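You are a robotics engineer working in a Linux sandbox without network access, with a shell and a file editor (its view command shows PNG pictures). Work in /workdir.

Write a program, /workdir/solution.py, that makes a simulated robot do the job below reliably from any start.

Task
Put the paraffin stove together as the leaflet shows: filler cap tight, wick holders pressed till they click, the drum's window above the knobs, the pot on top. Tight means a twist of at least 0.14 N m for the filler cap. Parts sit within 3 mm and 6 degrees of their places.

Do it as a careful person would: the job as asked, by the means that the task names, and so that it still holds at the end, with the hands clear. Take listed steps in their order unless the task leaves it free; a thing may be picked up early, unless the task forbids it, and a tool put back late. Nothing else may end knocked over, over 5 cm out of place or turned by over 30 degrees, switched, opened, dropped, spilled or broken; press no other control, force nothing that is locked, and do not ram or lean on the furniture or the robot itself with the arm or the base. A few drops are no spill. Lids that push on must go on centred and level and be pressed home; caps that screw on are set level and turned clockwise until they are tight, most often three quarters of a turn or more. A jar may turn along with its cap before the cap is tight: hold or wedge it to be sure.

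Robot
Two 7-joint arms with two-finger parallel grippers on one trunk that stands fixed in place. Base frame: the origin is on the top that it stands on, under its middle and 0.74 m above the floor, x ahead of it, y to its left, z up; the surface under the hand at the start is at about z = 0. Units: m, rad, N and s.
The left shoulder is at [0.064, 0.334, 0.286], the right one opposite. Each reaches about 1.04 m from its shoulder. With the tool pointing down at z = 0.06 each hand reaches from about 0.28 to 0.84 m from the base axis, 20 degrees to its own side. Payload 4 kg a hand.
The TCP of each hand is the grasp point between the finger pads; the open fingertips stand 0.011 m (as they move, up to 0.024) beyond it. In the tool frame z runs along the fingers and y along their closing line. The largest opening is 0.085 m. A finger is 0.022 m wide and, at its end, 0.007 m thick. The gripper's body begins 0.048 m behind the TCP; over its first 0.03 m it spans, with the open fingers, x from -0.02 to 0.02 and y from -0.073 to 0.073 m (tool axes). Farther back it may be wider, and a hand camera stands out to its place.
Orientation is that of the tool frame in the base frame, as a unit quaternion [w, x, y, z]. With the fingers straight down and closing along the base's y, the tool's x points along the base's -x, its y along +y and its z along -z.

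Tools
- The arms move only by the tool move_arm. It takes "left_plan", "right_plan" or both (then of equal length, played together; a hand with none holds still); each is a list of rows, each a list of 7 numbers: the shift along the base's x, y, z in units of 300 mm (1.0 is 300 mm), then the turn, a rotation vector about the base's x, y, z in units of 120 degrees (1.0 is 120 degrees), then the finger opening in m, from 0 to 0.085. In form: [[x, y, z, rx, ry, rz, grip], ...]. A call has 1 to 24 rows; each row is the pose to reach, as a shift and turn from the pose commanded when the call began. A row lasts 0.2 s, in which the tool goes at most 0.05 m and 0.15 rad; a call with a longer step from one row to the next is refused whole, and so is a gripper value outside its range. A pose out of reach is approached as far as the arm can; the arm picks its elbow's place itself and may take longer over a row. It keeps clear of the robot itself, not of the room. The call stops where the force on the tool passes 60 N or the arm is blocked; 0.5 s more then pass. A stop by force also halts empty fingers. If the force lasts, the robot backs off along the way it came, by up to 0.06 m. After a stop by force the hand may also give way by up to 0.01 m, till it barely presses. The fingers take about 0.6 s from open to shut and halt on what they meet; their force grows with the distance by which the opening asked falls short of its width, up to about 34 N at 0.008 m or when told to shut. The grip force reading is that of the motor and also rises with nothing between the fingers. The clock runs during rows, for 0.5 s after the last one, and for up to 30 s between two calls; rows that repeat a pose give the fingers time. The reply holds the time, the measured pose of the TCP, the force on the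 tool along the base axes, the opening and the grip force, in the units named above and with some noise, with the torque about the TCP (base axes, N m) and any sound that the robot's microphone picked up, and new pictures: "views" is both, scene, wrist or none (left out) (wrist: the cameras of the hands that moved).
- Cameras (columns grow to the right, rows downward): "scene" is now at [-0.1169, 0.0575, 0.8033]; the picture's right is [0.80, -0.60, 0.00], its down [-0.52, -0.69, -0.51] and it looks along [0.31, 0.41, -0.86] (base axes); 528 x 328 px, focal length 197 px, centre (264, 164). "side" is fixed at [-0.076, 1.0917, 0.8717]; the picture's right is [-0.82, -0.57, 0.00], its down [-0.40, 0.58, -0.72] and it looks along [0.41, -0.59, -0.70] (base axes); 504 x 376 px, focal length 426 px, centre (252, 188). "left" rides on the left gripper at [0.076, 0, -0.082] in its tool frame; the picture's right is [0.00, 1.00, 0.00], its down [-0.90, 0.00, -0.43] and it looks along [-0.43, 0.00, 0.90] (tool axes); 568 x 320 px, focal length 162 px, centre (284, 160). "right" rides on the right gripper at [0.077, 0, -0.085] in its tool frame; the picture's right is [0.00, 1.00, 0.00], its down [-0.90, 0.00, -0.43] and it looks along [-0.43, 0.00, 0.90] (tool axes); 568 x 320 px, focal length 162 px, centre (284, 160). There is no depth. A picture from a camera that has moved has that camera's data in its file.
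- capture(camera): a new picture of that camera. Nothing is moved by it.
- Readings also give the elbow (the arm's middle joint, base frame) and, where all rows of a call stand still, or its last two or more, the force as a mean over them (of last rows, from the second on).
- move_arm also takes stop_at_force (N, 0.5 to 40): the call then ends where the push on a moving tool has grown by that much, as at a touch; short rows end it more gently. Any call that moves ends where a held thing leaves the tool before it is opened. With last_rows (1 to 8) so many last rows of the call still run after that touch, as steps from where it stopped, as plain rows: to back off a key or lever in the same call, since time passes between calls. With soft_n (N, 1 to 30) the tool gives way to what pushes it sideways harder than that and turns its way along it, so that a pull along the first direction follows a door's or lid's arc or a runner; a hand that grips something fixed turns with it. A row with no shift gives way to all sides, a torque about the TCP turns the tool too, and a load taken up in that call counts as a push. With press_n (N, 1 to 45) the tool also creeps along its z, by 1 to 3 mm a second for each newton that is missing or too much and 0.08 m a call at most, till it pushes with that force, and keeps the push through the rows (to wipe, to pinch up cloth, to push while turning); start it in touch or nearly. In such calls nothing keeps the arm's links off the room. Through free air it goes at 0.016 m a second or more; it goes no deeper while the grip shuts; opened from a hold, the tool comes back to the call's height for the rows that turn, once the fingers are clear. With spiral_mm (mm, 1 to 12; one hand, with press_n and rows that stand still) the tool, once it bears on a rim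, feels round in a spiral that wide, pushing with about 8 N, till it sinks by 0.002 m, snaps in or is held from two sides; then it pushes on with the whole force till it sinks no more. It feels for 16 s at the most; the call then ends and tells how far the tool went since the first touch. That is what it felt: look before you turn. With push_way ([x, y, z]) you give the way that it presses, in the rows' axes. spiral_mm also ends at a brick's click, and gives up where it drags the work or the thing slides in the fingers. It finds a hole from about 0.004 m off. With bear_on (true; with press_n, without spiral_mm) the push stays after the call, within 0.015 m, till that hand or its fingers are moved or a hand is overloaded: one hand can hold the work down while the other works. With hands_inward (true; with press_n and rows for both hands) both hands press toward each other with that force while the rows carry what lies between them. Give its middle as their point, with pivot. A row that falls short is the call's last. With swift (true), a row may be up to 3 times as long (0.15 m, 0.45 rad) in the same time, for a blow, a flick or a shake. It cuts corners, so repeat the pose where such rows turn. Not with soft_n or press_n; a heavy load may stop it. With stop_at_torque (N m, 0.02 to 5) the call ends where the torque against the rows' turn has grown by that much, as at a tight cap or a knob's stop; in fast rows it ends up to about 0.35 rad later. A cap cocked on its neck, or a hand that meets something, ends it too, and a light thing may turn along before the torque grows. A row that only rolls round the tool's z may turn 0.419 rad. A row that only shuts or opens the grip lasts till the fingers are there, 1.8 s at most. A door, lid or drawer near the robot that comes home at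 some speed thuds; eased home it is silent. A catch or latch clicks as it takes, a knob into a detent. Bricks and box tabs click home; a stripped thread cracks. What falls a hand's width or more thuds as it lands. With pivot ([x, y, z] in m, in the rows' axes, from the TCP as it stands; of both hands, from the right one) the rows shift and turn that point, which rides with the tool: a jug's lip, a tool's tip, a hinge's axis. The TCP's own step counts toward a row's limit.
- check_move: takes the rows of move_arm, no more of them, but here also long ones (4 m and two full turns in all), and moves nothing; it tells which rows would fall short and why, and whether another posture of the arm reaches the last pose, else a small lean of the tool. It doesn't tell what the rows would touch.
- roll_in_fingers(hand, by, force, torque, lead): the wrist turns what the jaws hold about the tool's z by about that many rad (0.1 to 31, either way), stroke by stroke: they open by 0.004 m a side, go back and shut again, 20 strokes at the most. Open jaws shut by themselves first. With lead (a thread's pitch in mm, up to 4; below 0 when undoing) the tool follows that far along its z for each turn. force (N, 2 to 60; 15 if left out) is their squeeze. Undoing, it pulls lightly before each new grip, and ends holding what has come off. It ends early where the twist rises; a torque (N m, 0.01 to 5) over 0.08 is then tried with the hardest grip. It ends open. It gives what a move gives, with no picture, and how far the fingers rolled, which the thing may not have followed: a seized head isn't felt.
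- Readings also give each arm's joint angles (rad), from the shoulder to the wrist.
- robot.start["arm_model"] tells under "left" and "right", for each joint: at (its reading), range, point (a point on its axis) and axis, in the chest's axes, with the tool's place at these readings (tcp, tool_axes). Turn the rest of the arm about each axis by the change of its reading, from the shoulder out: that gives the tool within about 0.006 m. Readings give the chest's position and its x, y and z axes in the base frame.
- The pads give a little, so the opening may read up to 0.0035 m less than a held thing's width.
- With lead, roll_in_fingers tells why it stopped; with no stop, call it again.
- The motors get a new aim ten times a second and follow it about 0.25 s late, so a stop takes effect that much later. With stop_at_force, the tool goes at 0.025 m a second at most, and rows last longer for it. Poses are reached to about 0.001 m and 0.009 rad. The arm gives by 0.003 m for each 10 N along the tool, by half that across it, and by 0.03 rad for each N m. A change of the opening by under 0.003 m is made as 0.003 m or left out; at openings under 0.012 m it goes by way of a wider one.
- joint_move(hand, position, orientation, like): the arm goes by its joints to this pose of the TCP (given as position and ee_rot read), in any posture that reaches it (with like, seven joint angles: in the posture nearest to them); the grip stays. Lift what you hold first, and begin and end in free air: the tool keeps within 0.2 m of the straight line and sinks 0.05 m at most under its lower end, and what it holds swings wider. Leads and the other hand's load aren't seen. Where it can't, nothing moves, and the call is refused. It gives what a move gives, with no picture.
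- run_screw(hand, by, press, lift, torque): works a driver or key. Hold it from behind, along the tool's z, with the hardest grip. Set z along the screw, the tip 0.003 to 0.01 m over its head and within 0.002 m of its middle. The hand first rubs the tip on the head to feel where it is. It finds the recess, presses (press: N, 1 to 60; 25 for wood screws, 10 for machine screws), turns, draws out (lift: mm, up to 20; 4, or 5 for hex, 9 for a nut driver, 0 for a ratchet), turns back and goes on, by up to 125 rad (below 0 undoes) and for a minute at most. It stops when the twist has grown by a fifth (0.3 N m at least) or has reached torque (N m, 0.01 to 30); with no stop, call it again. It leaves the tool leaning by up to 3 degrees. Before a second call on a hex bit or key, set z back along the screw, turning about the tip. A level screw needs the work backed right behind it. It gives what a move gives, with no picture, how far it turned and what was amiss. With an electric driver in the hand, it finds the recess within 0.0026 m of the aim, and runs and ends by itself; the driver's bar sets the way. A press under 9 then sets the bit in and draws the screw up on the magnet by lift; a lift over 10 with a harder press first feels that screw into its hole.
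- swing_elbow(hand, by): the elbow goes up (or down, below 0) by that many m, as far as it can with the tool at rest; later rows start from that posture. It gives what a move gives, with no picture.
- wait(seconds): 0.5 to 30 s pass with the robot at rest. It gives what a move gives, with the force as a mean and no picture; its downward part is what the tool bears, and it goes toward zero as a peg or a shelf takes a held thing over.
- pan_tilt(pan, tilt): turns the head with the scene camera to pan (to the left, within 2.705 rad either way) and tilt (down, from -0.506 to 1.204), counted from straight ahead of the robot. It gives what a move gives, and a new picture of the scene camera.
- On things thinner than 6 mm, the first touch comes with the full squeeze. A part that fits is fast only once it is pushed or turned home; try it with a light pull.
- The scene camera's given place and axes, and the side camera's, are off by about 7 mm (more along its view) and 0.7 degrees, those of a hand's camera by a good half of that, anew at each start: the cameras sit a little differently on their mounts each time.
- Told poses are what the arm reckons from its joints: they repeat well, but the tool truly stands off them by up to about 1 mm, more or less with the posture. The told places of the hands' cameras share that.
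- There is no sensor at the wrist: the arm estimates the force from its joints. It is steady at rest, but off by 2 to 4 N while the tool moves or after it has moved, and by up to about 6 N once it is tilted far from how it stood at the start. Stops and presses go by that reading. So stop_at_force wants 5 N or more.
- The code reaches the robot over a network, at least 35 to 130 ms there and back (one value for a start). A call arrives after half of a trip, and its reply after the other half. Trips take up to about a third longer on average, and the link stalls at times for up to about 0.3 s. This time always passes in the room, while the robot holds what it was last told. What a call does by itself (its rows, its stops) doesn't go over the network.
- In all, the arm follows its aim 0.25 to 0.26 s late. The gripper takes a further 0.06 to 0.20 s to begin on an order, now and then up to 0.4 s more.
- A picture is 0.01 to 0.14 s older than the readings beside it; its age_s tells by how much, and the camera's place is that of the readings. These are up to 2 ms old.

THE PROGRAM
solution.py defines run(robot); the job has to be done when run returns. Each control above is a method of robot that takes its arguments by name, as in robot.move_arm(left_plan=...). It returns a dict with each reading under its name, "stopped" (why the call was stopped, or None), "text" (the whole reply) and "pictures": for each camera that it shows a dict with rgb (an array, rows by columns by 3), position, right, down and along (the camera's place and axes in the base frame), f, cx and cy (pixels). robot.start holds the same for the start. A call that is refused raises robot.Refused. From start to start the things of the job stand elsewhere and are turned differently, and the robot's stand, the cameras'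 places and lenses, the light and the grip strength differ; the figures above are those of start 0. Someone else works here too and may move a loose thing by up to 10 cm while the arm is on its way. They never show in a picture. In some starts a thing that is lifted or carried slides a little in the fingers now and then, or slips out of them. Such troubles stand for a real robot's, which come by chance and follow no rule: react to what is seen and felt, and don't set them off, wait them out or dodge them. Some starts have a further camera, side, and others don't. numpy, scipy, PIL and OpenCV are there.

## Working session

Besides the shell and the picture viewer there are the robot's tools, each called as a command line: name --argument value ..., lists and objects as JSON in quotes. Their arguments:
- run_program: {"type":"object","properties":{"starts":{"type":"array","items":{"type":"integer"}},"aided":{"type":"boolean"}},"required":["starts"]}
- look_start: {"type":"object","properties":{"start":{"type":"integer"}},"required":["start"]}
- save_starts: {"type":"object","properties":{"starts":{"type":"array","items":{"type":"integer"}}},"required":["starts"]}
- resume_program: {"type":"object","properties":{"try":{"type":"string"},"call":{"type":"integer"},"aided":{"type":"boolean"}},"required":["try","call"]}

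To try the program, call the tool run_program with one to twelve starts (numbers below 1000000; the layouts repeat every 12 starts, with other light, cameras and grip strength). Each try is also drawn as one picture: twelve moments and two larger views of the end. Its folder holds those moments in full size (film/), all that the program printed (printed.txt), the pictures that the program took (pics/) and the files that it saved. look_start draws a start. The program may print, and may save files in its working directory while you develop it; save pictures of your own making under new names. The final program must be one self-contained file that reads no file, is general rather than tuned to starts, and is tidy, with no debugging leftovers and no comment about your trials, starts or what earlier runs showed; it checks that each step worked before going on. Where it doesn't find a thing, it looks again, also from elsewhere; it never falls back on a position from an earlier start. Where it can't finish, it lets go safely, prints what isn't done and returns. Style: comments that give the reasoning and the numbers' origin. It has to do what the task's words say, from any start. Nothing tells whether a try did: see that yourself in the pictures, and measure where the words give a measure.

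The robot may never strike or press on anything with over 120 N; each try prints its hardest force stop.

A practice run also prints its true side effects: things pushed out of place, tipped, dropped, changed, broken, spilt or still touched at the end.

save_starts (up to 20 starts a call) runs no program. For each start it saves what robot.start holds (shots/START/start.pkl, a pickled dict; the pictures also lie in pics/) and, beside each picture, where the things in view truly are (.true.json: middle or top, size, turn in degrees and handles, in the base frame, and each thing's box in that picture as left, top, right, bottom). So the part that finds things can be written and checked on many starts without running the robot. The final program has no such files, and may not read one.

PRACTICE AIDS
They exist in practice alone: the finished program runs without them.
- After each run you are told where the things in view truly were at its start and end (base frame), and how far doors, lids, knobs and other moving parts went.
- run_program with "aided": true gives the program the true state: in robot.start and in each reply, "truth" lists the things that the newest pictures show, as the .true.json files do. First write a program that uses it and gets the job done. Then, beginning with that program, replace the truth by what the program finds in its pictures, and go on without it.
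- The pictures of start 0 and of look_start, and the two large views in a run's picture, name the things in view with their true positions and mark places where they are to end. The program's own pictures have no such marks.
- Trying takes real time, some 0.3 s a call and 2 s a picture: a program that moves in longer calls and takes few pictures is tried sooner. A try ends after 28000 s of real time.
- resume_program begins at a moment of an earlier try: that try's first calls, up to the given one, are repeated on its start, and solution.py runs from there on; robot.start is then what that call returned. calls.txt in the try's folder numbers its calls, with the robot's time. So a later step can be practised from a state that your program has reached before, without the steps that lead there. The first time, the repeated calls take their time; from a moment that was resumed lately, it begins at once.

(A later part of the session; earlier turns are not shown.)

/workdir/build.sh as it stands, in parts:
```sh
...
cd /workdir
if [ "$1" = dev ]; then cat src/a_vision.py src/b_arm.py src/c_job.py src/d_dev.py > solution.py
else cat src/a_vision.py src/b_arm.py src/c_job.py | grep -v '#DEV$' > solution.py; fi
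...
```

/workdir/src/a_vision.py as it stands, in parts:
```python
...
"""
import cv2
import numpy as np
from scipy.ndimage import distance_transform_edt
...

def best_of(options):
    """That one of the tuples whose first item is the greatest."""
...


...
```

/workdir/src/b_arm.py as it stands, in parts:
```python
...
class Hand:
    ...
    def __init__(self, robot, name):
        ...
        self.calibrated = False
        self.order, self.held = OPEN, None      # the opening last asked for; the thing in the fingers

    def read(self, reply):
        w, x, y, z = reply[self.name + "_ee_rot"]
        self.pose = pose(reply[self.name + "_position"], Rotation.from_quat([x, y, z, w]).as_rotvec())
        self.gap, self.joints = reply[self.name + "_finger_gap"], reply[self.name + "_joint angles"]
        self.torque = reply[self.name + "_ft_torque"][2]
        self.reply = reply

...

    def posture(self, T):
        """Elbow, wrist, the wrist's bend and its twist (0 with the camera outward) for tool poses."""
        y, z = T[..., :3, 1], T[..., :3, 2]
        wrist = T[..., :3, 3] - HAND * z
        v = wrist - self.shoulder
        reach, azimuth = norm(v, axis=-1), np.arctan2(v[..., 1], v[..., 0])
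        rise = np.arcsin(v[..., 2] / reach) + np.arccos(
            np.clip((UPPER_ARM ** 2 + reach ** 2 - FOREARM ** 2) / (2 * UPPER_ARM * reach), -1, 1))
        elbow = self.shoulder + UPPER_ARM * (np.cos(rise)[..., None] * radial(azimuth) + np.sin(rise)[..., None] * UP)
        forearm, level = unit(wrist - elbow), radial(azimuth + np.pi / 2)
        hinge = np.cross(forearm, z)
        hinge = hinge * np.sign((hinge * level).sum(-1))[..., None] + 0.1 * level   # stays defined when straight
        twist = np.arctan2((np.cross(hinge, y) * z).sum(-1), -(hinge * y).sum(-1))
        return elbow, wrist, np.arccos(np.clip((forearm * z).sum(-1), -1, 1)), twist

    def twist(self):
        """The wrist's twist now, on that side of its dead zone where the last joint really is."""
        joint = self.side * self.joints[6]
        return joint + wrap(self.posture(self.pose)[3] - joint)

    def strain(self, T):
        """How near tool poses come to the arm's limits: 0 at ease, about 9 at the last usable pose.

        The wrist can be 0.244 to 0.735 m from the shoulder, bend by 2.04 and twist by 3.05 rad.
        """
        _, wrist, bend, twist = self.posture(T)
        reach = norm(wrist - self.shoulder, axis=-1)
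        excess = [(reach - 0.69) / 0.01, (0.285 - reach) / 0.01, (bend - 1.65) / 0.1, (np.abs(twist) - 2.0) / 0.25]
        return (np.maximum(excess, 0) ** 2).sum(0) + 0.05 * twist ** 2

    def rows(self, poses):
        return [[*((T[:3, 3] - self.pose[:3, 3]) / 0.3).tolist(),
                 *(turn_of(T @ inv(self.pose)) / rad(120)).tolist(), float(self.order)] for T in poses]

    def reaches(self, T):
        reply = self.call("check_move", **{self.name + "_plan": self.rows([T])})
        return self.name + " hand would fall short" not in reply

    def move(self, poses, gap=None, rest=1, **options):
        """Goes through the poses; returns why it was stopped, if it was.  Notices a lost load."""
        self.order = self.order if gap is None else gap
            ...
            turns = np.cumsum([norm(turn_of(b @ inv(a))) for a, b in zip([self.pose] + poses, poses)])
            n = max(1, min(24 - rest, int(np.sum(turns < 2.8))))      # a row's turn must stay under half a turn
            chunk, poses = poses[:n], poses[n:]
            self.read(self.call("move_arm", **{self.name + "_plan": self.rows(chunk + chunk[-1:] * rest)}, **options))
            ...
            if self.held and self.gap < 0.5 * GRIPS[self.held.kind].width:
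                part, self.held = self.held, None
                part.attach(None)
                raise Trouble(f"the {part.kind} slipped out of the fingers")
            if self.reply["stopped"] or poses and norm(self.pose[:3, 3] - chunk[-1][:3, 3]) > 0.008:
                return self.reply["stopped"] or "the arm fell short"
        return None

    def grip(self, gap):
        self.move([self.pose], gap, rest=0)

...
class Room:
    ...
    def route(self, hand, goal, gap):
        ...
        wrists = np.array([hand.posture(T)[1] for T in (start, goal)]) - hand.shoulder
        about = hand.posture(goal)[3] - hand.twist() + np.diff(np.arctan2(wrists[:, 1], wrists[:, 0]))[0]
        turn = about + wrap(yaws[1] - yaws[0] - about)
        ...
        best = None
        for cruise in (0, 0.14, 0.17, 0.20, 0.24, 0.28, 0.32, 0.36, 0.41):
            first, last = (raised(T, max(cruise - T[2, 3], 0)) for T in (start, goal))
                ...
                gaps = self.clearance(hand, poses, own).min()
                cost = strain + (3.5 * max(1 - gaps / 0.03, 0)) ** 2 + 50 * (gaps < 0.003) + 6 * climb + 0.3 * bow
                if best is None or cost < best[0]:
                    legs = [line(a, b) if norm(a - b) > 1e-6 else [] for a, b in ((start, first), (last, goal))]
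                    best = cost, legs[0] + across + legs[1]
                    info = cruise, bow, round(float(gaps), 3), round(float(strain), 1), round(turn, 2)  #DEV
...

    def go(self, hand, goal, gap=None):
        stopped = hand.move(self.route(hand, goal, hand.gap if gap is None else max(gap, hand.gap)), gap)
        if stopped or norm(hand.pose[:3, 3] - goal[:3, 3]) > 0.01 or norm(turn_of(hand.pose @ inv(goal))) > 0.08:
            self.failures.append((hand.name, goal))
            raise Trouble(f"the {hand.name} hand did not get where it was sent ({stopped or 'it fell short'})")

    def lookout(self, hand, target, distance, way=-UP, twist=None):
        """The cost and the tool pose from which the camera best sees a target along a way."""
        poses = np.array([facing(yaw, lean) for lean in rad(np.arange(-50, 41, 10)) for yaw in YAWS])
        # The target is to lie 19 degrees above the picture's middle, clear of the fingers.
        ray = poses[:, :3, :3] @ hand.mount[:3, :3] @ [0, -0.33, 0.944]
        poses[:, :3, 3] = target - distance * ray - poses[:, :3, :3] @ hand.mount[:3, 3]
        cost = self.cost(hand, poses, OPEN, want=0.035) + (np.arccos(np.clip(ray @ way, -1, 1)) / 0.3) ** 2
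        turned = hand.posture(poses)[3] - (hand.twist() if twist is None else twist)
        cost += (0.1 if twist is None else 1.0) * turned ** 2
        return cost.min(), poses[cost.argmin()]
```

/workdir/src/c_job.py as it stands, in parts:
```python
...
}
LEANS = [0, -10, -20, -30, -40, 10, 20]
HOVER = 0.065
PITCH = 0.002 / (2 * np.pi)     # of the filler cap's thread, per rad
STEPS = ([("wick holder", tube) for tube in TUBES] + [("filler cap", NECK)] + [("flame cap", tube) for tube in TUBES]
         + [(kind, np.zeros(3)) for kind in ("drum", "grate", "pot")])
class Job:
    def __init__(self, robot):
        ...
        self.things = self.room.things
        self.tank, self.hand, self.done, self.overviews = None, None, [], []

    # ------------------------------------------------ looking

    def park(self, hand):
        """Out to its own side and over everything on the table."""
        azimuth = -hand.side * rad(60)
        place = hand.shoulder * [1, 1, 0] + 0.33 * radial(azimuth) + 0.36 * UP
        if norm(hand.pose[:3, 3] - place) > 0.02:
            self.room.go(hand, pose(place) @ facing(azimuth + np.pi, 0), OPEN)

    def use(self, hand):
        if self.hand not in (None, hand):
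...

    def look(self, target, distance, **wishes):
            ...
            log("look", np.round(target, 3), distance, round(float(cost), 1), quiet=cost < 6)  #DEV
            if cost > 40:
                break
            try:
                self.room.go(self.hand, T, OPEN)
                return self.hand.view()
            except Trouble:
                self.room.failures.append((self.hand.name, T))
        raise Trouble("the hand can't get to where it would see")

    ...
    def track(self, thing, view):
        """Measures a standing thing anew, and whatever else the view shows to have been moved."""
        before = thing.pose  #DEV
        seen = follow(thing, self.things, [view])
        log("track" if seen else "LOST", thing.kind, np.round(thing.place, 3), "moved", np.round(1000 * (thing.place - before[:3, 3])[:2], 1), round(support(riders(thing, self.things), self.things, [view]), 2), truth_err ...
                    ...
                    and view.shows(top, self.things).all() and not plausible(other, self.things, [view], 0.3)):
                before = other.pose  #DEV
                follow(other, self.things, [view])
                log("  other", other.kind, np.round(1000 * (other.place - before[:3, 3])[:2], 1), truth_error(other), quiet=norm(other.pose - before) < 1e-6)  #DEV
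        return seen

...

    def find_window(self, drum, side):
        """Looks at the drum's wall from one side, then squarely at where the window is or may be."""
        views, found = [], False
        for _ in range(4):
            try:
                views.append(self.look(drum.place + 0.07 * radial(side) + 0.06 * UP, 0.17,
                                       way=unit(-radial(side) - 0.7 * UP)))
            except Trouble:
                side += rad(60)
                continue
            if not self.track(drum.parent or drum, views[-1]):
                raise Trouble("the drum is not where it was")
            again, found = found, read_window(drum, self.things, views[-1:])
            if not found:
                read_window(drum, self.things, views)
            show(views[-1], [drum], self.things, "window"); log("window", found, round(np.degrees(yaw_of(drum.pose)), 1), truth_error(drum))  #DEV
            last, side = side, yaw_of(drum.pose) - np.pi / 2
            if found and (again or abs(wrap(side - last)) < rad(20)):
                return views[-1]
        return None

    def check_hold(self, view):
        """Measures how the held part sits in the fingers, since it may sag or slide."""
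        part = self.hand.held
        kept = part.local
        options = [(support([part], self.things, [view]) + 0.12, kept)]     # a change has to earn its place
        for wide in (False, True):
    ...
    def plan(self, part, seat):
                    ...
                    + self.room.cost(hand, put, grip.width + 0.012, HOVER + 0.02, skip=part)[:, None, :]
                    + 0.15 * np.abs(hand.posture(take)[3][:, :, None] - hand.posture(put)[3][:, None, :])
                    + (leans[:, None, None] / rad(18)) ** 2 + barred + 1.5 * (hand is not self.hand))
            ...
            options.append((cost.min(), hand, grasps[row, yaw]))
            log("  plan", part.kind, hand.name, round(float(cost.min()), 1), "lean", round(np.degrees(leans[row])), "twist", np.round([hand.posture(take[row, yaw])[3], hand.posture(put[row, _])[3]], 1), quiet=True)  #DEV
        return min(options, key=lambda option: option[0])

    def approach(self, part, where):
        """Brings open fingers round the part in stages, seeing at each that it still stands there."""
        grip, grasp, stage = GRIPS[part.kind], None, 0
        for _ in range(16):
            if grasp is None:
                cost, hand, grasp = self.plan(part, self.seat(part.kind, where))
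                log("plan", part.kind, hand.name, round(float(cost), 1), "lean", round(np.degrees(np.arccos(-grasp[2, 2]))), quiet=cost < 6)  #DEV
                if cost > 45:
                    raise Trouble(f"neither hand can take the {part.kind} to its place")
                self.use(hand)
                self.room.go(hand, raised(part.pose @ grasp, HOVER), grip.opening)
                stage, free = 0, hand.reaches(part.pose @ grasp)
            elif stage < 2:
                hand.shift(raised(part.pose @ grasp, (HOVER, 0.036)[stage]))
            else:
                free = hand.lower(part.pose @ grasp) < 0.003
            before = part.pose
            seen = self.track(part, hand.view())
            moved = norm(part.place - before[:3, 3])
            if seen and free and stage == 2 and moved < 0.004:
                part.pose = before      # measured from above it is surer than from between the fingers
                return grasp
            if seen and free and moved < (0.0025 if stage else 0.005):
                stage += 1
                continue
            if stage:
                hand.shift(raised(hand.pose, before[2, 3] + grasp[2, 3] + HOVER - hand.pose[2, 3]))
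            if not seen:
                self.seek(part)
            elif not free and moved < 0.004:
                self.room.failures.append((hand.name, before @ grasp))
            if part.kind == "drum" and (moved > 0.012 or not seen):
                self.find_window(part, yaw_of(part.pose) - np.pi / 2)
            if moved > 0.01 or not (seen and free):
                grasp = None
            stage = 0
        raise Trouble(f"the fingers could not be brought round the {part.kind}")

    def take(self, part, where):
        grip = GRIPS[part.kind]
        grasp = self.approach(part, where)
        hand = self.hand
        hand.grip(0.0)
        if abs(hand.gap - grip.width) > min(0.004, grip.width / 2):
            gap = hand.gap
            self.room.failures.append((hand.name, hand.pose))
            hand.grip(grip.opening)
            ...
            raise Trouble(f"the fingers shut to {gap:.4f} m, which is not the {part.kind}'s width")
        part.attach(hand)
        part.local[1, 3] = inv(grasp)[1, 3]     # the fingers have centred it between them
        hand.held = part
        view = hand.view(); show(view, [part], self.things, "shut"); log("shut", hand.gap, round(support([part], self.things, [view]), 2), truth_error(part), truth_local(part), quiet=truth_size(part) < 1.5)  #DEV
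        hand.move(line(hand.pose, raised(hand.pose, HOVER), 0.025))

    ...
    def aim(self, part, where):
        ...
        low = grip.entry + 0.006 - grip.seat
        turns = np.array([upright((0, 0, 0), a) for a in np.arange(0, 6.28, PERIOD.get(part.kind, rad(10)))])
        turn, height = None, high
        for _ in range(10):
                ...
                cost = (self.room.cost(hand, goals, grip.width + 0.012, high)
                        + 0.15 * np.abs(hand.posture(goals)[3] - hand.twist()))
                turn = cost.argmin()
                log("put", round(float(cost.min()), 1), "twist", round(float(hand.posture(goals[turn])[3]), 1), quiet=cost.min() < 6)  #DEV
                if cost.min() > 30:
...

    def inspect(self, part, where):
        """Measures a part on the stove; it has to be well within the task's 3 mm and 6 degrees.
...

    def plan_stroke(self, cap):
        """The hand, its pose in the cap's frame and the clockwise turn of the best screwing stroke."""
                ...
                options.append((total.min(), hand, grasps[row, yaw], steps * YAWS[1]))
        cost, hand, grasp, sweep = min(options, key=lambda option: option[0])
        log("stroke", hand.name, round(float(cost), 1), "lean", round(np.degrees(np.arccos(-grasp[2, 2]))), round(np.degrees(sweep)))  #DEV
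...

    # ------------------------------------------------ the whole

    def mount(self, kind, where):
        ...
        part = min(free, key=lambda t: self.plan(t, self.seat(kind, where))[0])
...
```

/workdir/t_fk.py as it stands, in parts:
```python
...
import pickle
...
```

```bash
cd /workdir; python3 - <<'EOF'
s=open('src/b_arm.py').read()

def sub(old,new,cnt=1):
    global s
    assert s.count(old)>=1, old
    s=s.replace(old,new) if cnt==0 else s.replace(old,new,cnt)

sub('''        self.order, self.held = OPEN, None      # the opening last asked for; the thing in the fingers
''','''        self.order, self.held = OPEN, None      # the opening last asked for; the thing in the fingers
        # It waits out to its own side, over everything on the table.
        azimuth = -self.side * rad(60)
        self.parking = pose(self.shoulder * [1, 1, 0] + 0.45 * radial(azimuth) + 0.36 * UP) @ facing(azimuth + np.pi, 0)
''')
sub('''        self.gap, self.joints = reply[self.name + "_finger_gap"], reply[self.name + "_joint angles"]
        self.torque = reply[self.name + "_ft_torque"][2]
''','''        self.gap, self.torque = reply[self.name + "_finger_gap"], reply[self.name + "_ft_torque"][2]
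        self.joints, self.elbow = np.array(reply[self.name + "_joint angles"]), reply[self.name + "_elbow"]
''')
a=s.index('    def posture(self, T):'); b=s.index('    def rows(self, poses):')
s=s[:a]+'''    def posture(self, T):
        """The elbow, the wrist and the joint angles for tool poses, with the elbow as high as it goes."""
        y, z = T[..., :3, 1], T[..., :3, 2]
        wrist = T[..., :3, 3] - HAND * z
        v = wrist - self.shoulder
        reach, azimuth = norm(v, axis=-1), np.arctan2(v[..., 1], v[..., 0])
        rise = np.arcsin(v[..., 2] / reach) + np.arccos(
            np.clip((UPPER_ARM ** 2 + reach ** 2 - FOREARM ** 2) / (2 * UPPER_ARM * reach), -1, 1))
        upper = np.cos(rise)[..., None] * radial(azimuth) + np.sin(rise)[..., None] * UP
        forearm, level = unit(v - UPPER_ARM * upper), radial(azimuth + np.pi / 2)
        hinge = np.cross(forearm, z)
        way = np.where((hinge * level).sum(-1) < 0, -1, 1)
        hinge = hinge * way[..., None] + 0.1 * level       # stays defined when the wrist is straight
        joints = [self.side * azimuth, np.pi / 2 - rise, 0 * rise, angle_about(level, upper, forearm),
                  self.side * angle_about(forearm, hinge, level), way * np.arccos(np.clip((forearm * z).sum(-1), -1, 1)),
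                  self.side * angle_about(z, y, -hinge)]
        return self.shoulder + UPPER_ARM * upper, wrist, np.stack(joints, -1)

    def twist(self, T=None):
        """The wrist's twist, 0 with the camera outward, for tool poses; or now, as the last joint stands."""
        if T is not None:
            return self.side * self.posture(T)[2][..., 6]
        joint = self.side * self.joints[6]
        return joint + wrap(self.twist(self.pose) - joint)

    def strain(self, T):
        """How near tool poses come to the arm's limits: 0 at ease, about 9 at the last usable pose.

        The wrist can be 0.244 to 0.735 m from the shoulder, bend by 2.04 and twist by 3.05 rad.
        If it gets straight, or bends far to the side, it may flip over.
        """
        _, wrist, joints = self.posture(T)
        reach, (roll, bend, twist) = norm(wrist - self.shoulder, axis=-1), joints[..., 4:].T
        excess = [(reach - 0.69) / 0.01, (0.285 - reach) / 0.01, (bend - 1.65) / 0.1, (0.3 - bend) / 0.08,
                  (np.abs(roll) - 1.0) / 0.17, (np.abs(twist) - 2.0) / 0.25]
        return (np.maximum(excess, 0) ** 2).sum(0) + 0.05 * twist ** 2

    def raise_elbow(self):
        """Rows let the elbow drift aside; near the shoulder that would wind the first joint up to its end."""
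        if self.posture(self.pose)[0][2] - self.elbow[2] > 0.005:
            before = self.joints  #DEV
            self.read(self.call("swing_elbow", hand=self.name, by=0.4))
            log("swing", np.round(before, 1), np.round(self.joints, 1), np.round(self.posture(self.pose)[2], 1), quiet=True)  #DEV

    def wound_up(self):
        """Whether the joints are so far off the planned posture that they will not come back by themselves."""
        return np.abs(wrap(self.joints - self.posture(self.pose)[2])).max() > 1.4

    def unwind(self):
        """Rises, and goes by the joints to the planned posture at the parking place, or just higher up."""
        log("UNWIND", np.round(self.joints, 1), np.round(self.posture(self.pose)[2], 1))  #DEV
        self.move(line(self.pose, raised(self.pose, np.clip(0.4 - self.pose[2, 3], 0, 0.25))))
        for goal in (self.parking, raised(self.pose, 0.05)):
            x, y, z, w = Rotation.from_matrix(goal[:3, :3]).as_quat()
            if self.wound_up() and self.pose[2, 3] > 0.2:       # the tool may sink by 0.05 m on that way
                with suppress(Trouble):
                    self.read(self.call("joint_move", hand=self.name, position=goal[:3, 3].tolist(),
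                                        orientation=[w, x, y, z], like=self.posture(goal)[2].tolist()))
        log("  now", np.round(self.joints, 1), np.round(self.posture(self.pose)[2], 1))  #DEV

'''+s[b:]
sub('''            n = max(1, min(24 - rest, int(np.sum(turns < 2.8))))      # a row's turn must stay under half a turn
''','''            n = max(1, min(24 - rest, int(np.sum(turns < 2.2))))      # in longer turns the elbow drifts too far
''')
sub('''                return self.reply["stopped"] or "the arm fell short"
        return None
''','''                return self.reply["stopped"] or "the arm fell short"
            if poses:
                self.raise_elbow()
        return None
''')
sub('''                part, self.held = self.held, None
                part.attach(None)
''','''                part, self.held = self.held, None
                part.attach(None)
                part.pose = upright(part.place * [1, 1, 0], yaw_of(part.pose))
''')
sub('about = hand.posture(goal)[3] - hand.twist()','about = hand.twist(goal) - hand.twist()')
sub('turned = hand.posture(poses)[3] - ','turned = hand.twist(poses) - ')
a=s.index('    def go(self, hand, goal, gap=None):'); b=s.index('    def lookout(')
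s=s[:a]+'''    def go(self, hand, goal, gap=None):
        """Takes the hand to a pose in free air, and leaves the arm in the planned posture."""
        for _ in range(2):
            if hand.wound_up():
                hand.unwind()
            stopped = hand.move(self.route(hand, goal, hand.gap if gap is None else max(gap, hand.gap)), gap)
            hand.raise_elbow()
            if not hand.wound_up():
                break
        if stopped or norm(hand.pose[:3, 3] - goal[:3, 3]) > 0.01 or norm(turn_of(hand.pose @ inv(goal))) > 0.08:
            self.failures.append((hand.name, goal))
            raise Trouble(f"the {hand.name} hand did not get where it was sent ({stopped or 'it fell short'})")

'''+s[b:]
sub('''        cost = self.cost(hand, poses, OPEN, want=0.035) + (np.arccos(np.clip(ray @ way, -1, 1)) / 0.3) ** 2
''','''        cost = self.cost(hand, poses, OPEN, want=0.035)
        cost += 100 * (cost > 10) + (np.arccos(np.clip(ray @ way, -1, 1)) / 0.3) ** 2
''')
sub('''                cost = strain + (3.5 * max(1 - gaps / 0.03, 0)) ** 2 + 50 * (gaps < 0.003) + 6 * climb + 0.3 * bow
''','''                cost = strain + (3.5 * max(1 - gaps / 0.03, 0)) ** 2 + 50 * (gaps < 0.003) + 6 * climb + 0.3 * bow
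                # A long way had better pass over drum and pot (0.116 m), wherever someone may have put them.
                cost += 2 * (way > 0.12 and min(apply(T, own)[:, 2].min() for T in (first, last)) < 0.125)
''')
sub('for cruise in (0, 0.14, 0.17,','for cruise in (0, 0.15, 0.175,')
open('src/b_arm.py','w').write(s)

s=open('src/a_vision.py').read()
sub('''import cv2
''','''from contextlib import suppress

import cv2
''')
sub('''def best_of(options):''','''def angle_about(axis, a, b):
    """The turn about an axis that takes the direction a to b."""
    return np.arctan2((np.cross(a, b) * axis).sum(-1), (a * b).sum(-1))


def best_of(options):''')
open('src/a_vision.py','w').write(s)

s=open('src/d_dev.py').read()
sub('''"tw %.1f" % h.posture(h.pose)[3]''','''"dq %.2f" % np.abs(wrap(h.joints - h.posture(h.pose)[2])).max()''')
open('src/d_dev.py','w').write(s)
EOF
cat > t_fk2.py <<'EOF'
exec(open('t_fk.py').read().split("for n in ('left','right'):")[0])
for n in ('left','right'):
    h=Hand(R,n)
    for q in ([0.3,0.5,0,1.6,0.4,1.0,0.5],[-0.5,-0.2,0,2.2,-0.7,0.6,-2.0],[-0.5,0.8,0,0.8,0.3,-0.6,1.0]):
        print(n,np.array(q),h.posture(forward(h,q))[2], h.strain(forward(h,q)[None]))
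    print(h.posture(h.parking)[2], h.strain(h.parking[None]))
EOF
python3 t_fk2.py
```

```text
left [0.3 0.5 0.  1.6 0.4 1.  0.5] [0.312 0.494 0.    1.611 0.359 0.999 0.508] [0.013]
left [-0.5 -0.2  0.   2.2 -0.7  0.6 -2. ] [-0.487 -0.214  0.     2.209 -0.589  0.596 -2.103] [0.391]
left [-0.5  0.8  0.   0.8  0.3 -0.6  1. ] [-0.496  0.782  0.     0.836  0.245 -0.616  1.05 ] [131.131]
[-1.047  0.329  0.     1.29  -0.     1.523  0.   ] [0.]
right [0.3 0.5 0.  1.6 0.4 1.  0.5] [0.313 0.493 0.    1.613 0.36  0.999 0.508] [0.013]
right [-0.5 -0.2  0.   2.2 -0.7  0.6 -2. ] [-0.488 -0.214  0.     2.21  -0.59   0.597 -2.102] [0.386]
right [-0.5  0.8  0.   0.8  0.3 -0.6  1. ] [-0.496  0.782  0.     0.836  0.245 -0.616  1.05 ] [131.225]
[-1.047  0.329  0.     1.29   0.     1.523  0.   ] [0.]
```

```bash
cd /workdir; python3 - <<'EOF'
def sub(old,new,cnt=1):
    global s
    assert s.count(old)>=1, old
    s=s.replace(old,new) if cnt==0 else s.replace(old,new,cnt)
def between(a,b,new):
    global s
    i=s.index(a); j=s.index(b,i) if b else len(s)
    s=s[:i]+new+s[j:]
s=open('src/b_arm.py').read()
sub('''        for _ in range(2):
            if hand.wound_up():
''','''        hand.raise_elbow()
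        for _ in range(2):
            if hand.wound_up():
''')
open('src/b_arm.py','w').write(s)

s=open('src/c_job.py').read()
sub('''        self.tank, self.hand, self.done, self.overviews = None, None, [], []
''','''        self.tank, self.hand, self.done, self.overviews = None, None, [], []
        self.source = None      # where the part last taken from a tray stood
        self.screwed = 0.0      # how far the filler cap has been turned
''')
between('    def park(self, hand):','    def use(self, hand):','''    def park(self, hand):
        if norm(hand.pose[:3, 3] - hand.parking[:3, 3]) > 0.02:
            self.room.go(hand, hand.parking, OPEN)

''')
sub('''            if cost > 40:
                break
            try:
                self.room.go(self.hand, T, OPEN)
                return self.hand.view()
            except Trouble:
                self.room.failures.append((self.hand.name, T))
''','''            if cost > 100:
                break
            try:
                self.room.go(self.hand, T, OPEN)
                return self.hand.view()
            except Trouble:
                self.room.failures += 3 * [(self.hand.name, T)]
''')
sub('''                before = other.pose  #DEV
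                follow(other, self.things, [view])
''','''                before = other.pose
                if not (follow(other, self.things, [view]) and plausible(other, self.things, [view], 0.6)):
                    other.pose = before
''')
sub('''        before = thing.pose  #DEV
        seen = follow''','''        before = thing.pose  #DEV
        seen = follow''')
between('    def find_window(self, drum, side):','    def check_hold(','''    def find_window(self, drum, side):
        """Looks round the drum from a side on till its window shows, then squarely at that; returns the view.

        One view finds the window within about 40 degrees.  Where the arm can't get round, the window
        is supposed in the unseen part of the wall; it is looked at again on the stove.
        """
        views, found, sides = [], False, list(side + rad([0, 65, -65, 130, -130, 180]))
        while sides and len(views) < 8:
            side = sides.pop(0)
            target, way = drum.place + 0.07 * radial(side) + 0.06 * UP, unit(-radial(side) - 0.7 * UP)
            if views and self.room.lookout(self.hand, target, 0.17, way)[0] > 20:
                continue
            views.append(self.look(target, 0.17, way=way))
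            if not self.track(drum.parent or drum, views[-1]):
                self.seek(drum.parent or drum)
                continue
            again, found = found, read_window(drum, self.things, views[-1:])
            if not found:
                read_window(drum, self.things, views)
            show(views[-1], [drum], self.things, "window"); log("window", found, round(np.degrees(yaw_of(drum.pose)), 1), truth_error(drum))  #DEV
            if found:
                window = yaw_of(drum.pose) - np.pi / 2
                sides = [] if again or abs(wrap(window - side)) < rad(25) else [window]
        return views[-1] if found else None

''')
sub('''                    + 0.15 * np.abs(hand.posture(take)[3][:, :, None] - hand.posture(put)[3][:, None, :])''',
'''                    + 0.15 * np.abs(hand.twist(take)[:, :, None] - hand.twist(put)[:, None, :])''')
sub('''np.round([hand.posture(take[row, yaw])[3], hand.posture(put[row, _])[3]], 1)''','''np.round([hand.twist(take[row, yaw]), hand.twist(put[row, _])], 1)''')
sub('''np.abs(hand.posture(goals)[3] - hand.twist())''','''np.abs(hand.twist(goals) - hand.twist())''')
sub('''round(float(hand.posture(goals[turn])[3]), 1)''','''round(float(hand.twist(goals[turn])), 1)''')

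between('    def approach(self, part, where):','        hand.grip(0.0)\n        if abs(hand.gap - grip.width)','''    def approach(self, part, planner):
        """Brings open fingers round the part in stages, seeing at each that it still stands there.

        The planner gives (cost, hand, tool pose in the part's frame, ...); its last choice is returned.
        """
        grip, choice, stage = GRIPS[part.kind], None, 0
        for _ in range(16):
            if choice is None:
                choice = planner()
                cost, hand, grasp = choice[:3]
                log("plan", part.kind, hand.name, round(float(cost), 1), "lean", round(np.degrees(np.arccos(-grasp[2, 2]))), quiet=cost < 6)  #DEV
                if cost > 45:
                    raise Trouble(f"neither hand can get at the {part.kind}")
                self.use(hand)
                self.room.go(hand, raised(part.pose @ grasp, HOVER), grip.opening)
                stage, free = 0, hand.reaches(part.pose @ grasp)
            elif stage < 2:
                hand.shift(raised(part.pose @ grasp, (HOVER, 0.036)[stage]))
            else:
                free = hand.lower(part.pose @ grasp) < 0.003
            base = part.parent or part      # what is fixed to the tank is measured with it
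            before, kept = part.pose, base.pose
            seen = self.track(base, hand.view())
            moved = norm(part.place - before[:3, 3])
            if seen and free and stage == 2 and moved < 0.004:
                base.pose = kept        # measured from above it is surer than from between the fingers
                return choice
            crowded = self.room.cost(hand, part.pose @ grasp, grip.opening, HOVER) > cost + 12
            if seen and free and not crowded and moved < (0.0025 if stage else 0.005):
                stage += 1
                continue
            if stage:
                hand.shift(raised(hand.pose, before[2, 3] + grasp[2, 3] + HOVER - hand.pose[2, 3]))
            if not seen:
                self.seek(base)
            elif not free and moved < 0.004:
                self.room.failures.append((hand.name, before @ grasp))
            if part.kind == "drum" and (moved > 0.012 or not seen):
                self.find_window(part, yaw_of(part.pose) - np.pi / 2)
            if moved > 0.01 or crowded or not (seen and free):
                choice = None
            stage = 0
        raise Trouble(f"the fingers could not be brought round the {part.kind}")

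    def shut_on(self, part):
        """Shuts the fingers, and backs off unless they read the part's width."""
        hand, grip = self.hand, GRIPS[part.kind]
''')
between('        part.attach(hand)\n','        part.local[1, 3] = inv','''
    def take(self, part, where):
        _, hand, grasp = self.approach(part, lambda: self.plan(part, self.seat(part.kind, where)))
        self.shut_on(part)
        if part.place[2] < 2 * TRAY_FLOOR:
            self.source = part.pose
        part.attach(hand)
''')
sub('''        view = hand.view(); show(view, [part], self.things, "shut"); log("shut", hand.gap, round(support([part], self.things, [view]), 2), truth_error(part), truth_local(part), quiet=truth_size(part) < 1.5)  #DEV
''','')
sub('''        turns = np.array([upright((0, 0, 0), a) for a in np.arange(0, 6.28, PERIOD.get(part.kind, rad(10)))])
''','''        turns = SPINS[::round(PERIOD.get(part.kind, YAWS[1]) / YAWS[1])]
''')
sub('''LEANS = [''','''SPINS = np.array([upright((0, 0, 0), yaw) for yaw in YAWS])
LEANS = [''')
between('    def inspect(self, part, where):','    def plan_stroke(','''    def put_back(self):
        """Sets the held part down where it was taken from; if the hand can't get there, where it is."""
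        hand, part = self.hand, self.hand.held
        goals = self.source @ SPINS @ inv(part.local)
        cost = self.room.cost(hand, goals, GRIPS[part.kind].opening, HOVER)
        with suppress(Trouble):
            self.room.go(hand, raised(goals[(cost + 0.15 * np.abs(hand.twist(goals) - hand.twist())).argmin()], HOVER))
        hand.lower(raised(hand.pose, -part.place[2] - 0.008))
        self.let_go()
        part.pose = upright([*part.place[:2], self.source[2, 3]], yaw_of(part.pose))

    def fault(self, part, where, view):
        """Measures a part on the stove; tells what is amiss unless it is within 3 mm and 4 degrees.

        The camera looks aslant, so a part that sits too high shows as standing aside.
        """
        if view is None:
            return "the drum's window is not seen"
        self.track(self.tank, view)
        kept = part.local
        fit(part, self.things, [view], [0.002, 0.002, 0, 0, 0, 0.02 * (part.kind in PERIOD)])
        off = inv(self.seat(part.kind, where)) @ part.pose
        turned = abs(wrap(yaw_of(off), PERIOD[part.kind])) if part.kind in PERIOD else 0
        log("inspect", part.kind, np.round(1000 * off[:2, 3], 1), "turn %.1f" % np.degrees(turned), round(support([part], self.things, [view]), 2), truth_error(part), quiet=norm(off[:2, 3]) < 0.0018 and turned < 0.035 and truth_size(part) < 1.5)  #DEV
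        show(view, riders(self.tank, self.things), self.things, "inspect")  #DEV
        if not plausible(part, self.things, [view], 0.35):
            part.local = kept
            return f"the {part.kind} is not seen on its seat"
        if norm(off[:2, 3]) > 0.003 or turned > rad(4):
            return f"the {part.kind} sits {1000 * norm(off[:2, 3]):.1f} mm and {np.degrees(turned):.0f} degrees off"
        return None

    def inspect(self, part, where):
        """Checks a seated part, in doubt by a second look; one that is amiss is left to be taken again."""
        if part.kind == "drum":
            fault = self.fault(part, where, self.find_window(part, yaw_of(self.tank.pose) - np.pi / 2))
        else:
            fault = (self.fault(part, where, self.hand.view())
                     and self.fault(part, where, self.look(part.place + part.shape.height * UP, 0.15)))
        if fault and part.kind == "wick holder":    # it has clicked, so it is home and must not be pulled at
            part.local = pose(where + GRIPS[part.kind].seat * UP)
        elif fault:
            part.attach(None)
            raise Trouble(fault)

''')
between('        cost, hand, grasp, sweep = min(options','    # ------------------------------------------------ the whole','''        return min(options, key=lambda option: option[0])

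    def stroke(self, cap, grasp, sweep, **options):
        """Grips the filler cap, turns it clockwise, lets go and turns back.

        Returns whether the turn was stopped, and the twist that the cap bore at its end.
        The torque reading wanders by up to 0.3 N m while the arm moves, but the reading
        at rest, less that with open fingers, is good to 0.03.
        """
        hand, axis = self.hand, cap.pose
        hand.shift(axis @ grasp)
        self.shut_on(cap)
        stopped = hand.move([axis @ upright(-PITCH * a * UP, -a) @ grasp for a in sweep * eased(sweep / 0.12)], **options)
        angle, holding = -yaw_of(hand.pose @ inv(axis @ grasp)), hand.torque
        hand.grip(0.048)
        borne = abs(hand.torque - holding)
        self.screwed += angle
        cap.local = upright(NECK + (GRIPS[cap.kind].seat - PITCH * min(self.screwed, THREAD)) * UP)
        hand.move([axis @ upright((0, 0, 0), -a) @ grasp for a in angle * (1 - eased(angle / 0.12))])
        log("  turn", round(np.degrees(angle)), round(np.degrees(self.screwed)), bool(stopped), holding, round(borne, 2), truth_yaw(cap), truth_error(self.tank), quiet=not stopped and borne < 0.1)  #DEV
        return stopped, borne

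    def tighten(self, cap):
        """Screws the filler cap down till it is measured to bear 0.2 N m, with most of its thread run in.

        A stop by torque proves nothing by itself, so a short twist follows it.
        """
        cap.local = upright(cap.local[:3, 3])
        _, hand, grasp, sweep = self.approach(cap, lambda: self.plan_stroke(cap))
        stopped, jams = None, 0
        while self.screwed < THREAD + rad(400) and jams < 3:
            stopped, borne = (self.stroke(cap, grasp, rad(20)) if stopped
                              else self.stroke(cap, grasp, sweep, stop_at_torque=0.3))
            if borne >= 0.2 and self.screwed > 0.8 * THREAD:
                hand.shift(raised(hand.pose, HOVER))
                return
            jams = jams + 1 if borne >= 0.2 else 0
            before = cap.place
            if not self.track(self.tank, hand.view()) or norm(cap.place - before) > 0.004:
                hand.shift(raised(hand.pose, HOVER))
                raise Trouble("the tank has moved")
        hand.shift(raised(hand.pose, HOVER))
        raise Trouble("the filler cap " + ("jams" if jams else "does not get tight"))

''')
sub('''PITCH = 0.002 / (2 * np.pi)     # of the filler cap's thread, per rad
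''','''PITCH, THREAD = 0.002 / (2 * np.pi), rad(890)      # the filler cap sinks so far per rad, and for so long
''')
between('        if kind == "drum":\n            self.use(',None,'''        for attempt in range(6):
            try:
                if attempt and attempt % 2 == 0 and self.hand.held:     # a new hold may do better
                    self.put_back()
                if part.parent is None:
                    self.take(part, where)
                if part.parent is self.hand:
                    self.put(part, where, feel=attempt > 0)
                    self.inspect(part, where)
                if kind == "filler cap":
                    self.tighten(part)
                self.done.append(part)
                self.room.failures.clear()
                return
            except Trouble as trouble:
                print(f"Trying again: {trouble}.")
                show(self.hand.view(), [part], self.things, "trouble"); log("TROUBLE", trouble, truth_error(part))  #DEV
        raise Trouble(f"the {kind} could not be put in place")

    def leave(self):
        """Sets down what is still held, and takes the hands clear."""
        for hand in self.hands:
            try:
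                if hand.held:
                    self.put_back()
                self.park(hand)
            except Trouble as trouble:
                print(f"While taking the {hand.name} hand away: {trouble}.")


def run(robot):
    robot = Spy(robot)  #DEV
    job = Job(robot)
    try:
        job.survey()
        for kind, where in STEPS:
            job.mount(kind, where)
        print("The stove is together.")
    except Trouble as trouble:
        print(f"Stopped: {trouble}. Not done:", ", ".join(kind for kind, _ in STEPS[len(job.done):]))
    job.leave()
    dev_end(job)  #DEV
''')
sub('''    def take(self, part, where):
''','''    def take(self, part, where):
        if part.kind == "drum" and part.place[2] < 2 * TRAY_FLOOR:
            self.use(self.plan(part, self.seat(part.kind, where))[1])
            away = self.hand.shoulder - part.place
            self.find_window(part, np.arctan2(away[1], away[0]))
''')
open('src/c_job.py','w').write(s)

s=open('t_plan.py').read()
between('    if s==0:','    V=[View','')
sub("az=-h.side*rad(60);g=pose(h.shoulder*[1,1,0]+.33*radial(az)+.36*UP)@facing(az+np.pi,0)","g=h.parking")
sub("h.joints=[0]*7","h.joints=np.zeros(7)")
sub("h,g,sw=j.plan_stroke(t);o.append('[%s %.0f %.0f]'%(h.name[0],","c,h,g,sw=j.plan_stroke(t);o.append('[%s%.0f %.0f %.0f]'%(h.name[0],c,")
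open('t_plan.py','w').write(s)
EOF
./build.sh dev; python3 t_plan.py; sed -n '/def shut_on/,/def aim/p' src/c_job.py
```

```text
1636 solution.py
0 [[0.33, 0.4]] [19, 40] l2/10 l2/10 l6/20 l0/0 [l4 0 120] l0/0 l0/0 l1/10 l0/0 l5/0 l0/0 9s
1 [[0.3, 0.44]] [19, 36] l2/10 l2/10 l6/20 l0/10 [l4 10 120] l0/0 l0/0 l1/10 l0/0 l5/0 l0/0 8s
2 [[0.27, -0.06]] [36, 19] l2/10 l3/10 l3/10 l2/20 [l4 0 120] l0/0 l0/0 l1/10 l0/0 r6/0 r0/0 11s
3 [[0.35, 0.47]] [19, 36] l2/10 l2/10 l4/10 l0/0 [l4 0 120] l0/0 l0/0 l0/0 l0/0 l5/0 l0/0 7s
4 [[0.49, 0.01]] [37, 40] l2/10 l2/10 l3/10 l0/10 [l4 0 120] l0/0 l0/0 l0/0 r9/30 r12/30 r0/10 11s
5 [[0.31, 0.43]] [19, 36] l2/10 l2/10 l4/0 l0/0 [l4 0 120] l0/0 l0/0 l0/0 l0/0 l5/0 l0/0 9s
6 [[0.29, 0.46]] [19, 36] l2/10 l2/10 l6/20 l0/0 [l4 0 120] l0/0 l0/0 l0/0 l0/0 l5/0 l0/0 8s
7 [[0.29, -0.04]] [36, 19] l2/10 l3/10 l3/10 l2/20 [l4 0 120] l0/0 l0/0 l1/10 l0/0 r6/0 r0/0 9s
8 [[0.35, 0.43]] [19, 36] l2/10 l2/10 l5/20 l0/0 [l4 0 120] l0/0 l0/0 l0/0 l0/0 l5/0 l0/0 9s
9 [[0.32, 0.43]] [19, 37] l2/10 l2/10 l6/20 l0/0 [l4 0 120] l0/0 l0/0 l0/0 l0/0 l5/0 l0/0 9s
10 [[0.25, 0.43], [0.58, 0.27]] [19, 36] l2/10 l2/10 l7/20 l1/20 [l6 20 90] l0/0 l1/10 l1/10 l0/0 l5/0 l0/0 8s
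11 [[0.3, 0.09]] [36, 36] l2/10 l5/10 l2/10 l0/0 [l4 0 120] l0/0 l1/10 l0/0 l0/0 l8/10 l0/0 10s
    def shut_on(self, part):
        """Shuts the fingers, and backs off unless they read the part's width."""
        hand, grip = self.hand, GRIPS[part.kind]
        hand.grip(0.0)
        if abs(hand.gap - grip.width) > min(0.004, grip.width / 2):
            gap = hand.gap
            self.room.failures.append((hand.name, hand.pose))
            hand.grip(grip.opening)
            hand.shift(raised(hand.pose, HOVER))
            raise Trouble(f"the fingers shut to {gap:.4f} m, which is not the {part.kind}'s width")

    def take(self, part, where):
        if part.kind == "drum" and part.place[2] < 2 * TRAY_FLOOR:
            self.use(self.plan(part, self.seat(part.kind, where))[1])
            away = self.hand.shoulder - part.place
            self.find_window(part, np.arctan2(away[1], away[0]))
        _, hand, grasp = self.approach(part, lambda: self.plan(part, self.seat(part.kind, where)))
        self.shut_on(part)
        if part.place[2] < 2 * TRAY_FLOOR:
            self.source = part.pose
        part.attach(hand)
        part.local[1, 3] = inv(grasp)[1, 3]     # the fingers have centred it between them
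        hand.held = part
        hand.move(line(hand.pose, raised(hand.pose, HOVER), 0.025))

    # ------------------------------------------------ seating

    def aim(self, part, where):
```

```bash
cd /workdir; python3 - <<'EOF'
def sub(old,new,cnt=1):
    global s
    assert s.count(old)>=1, old
    s=s.replace(old,new) if cnt==0 else s.replace(old,new,cnt)
s=open('src/c_job.py').read()
sub('''                if part.parent is None:
                    self.take(part, where)
                if part.parent is self.hand:
                    self.put(part, where, feel=attempt > 0)
                    self.inspect(part, where)
''','''                if part.parent is None:
                    if attempt and part.place[2] < 2 * TRAY_FLOOR:
                        self.seek(part)
                    self.take(part, where)
                if part.parent is self.hand:
                    self.put(part, where, feel=attempt > 0)
                if kind != "filler cap" or not self.screwed:
                    self.inspect(part, where)
''')
sub("cap.local = upright(cap.local[:3, 3])","cap.local = upright(NECK + cap.local[2, 3] * UP)")
open('src/c_job.py','w').write(s)
EOF
./build.sh dev
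```

```text
1639 solution.py
```

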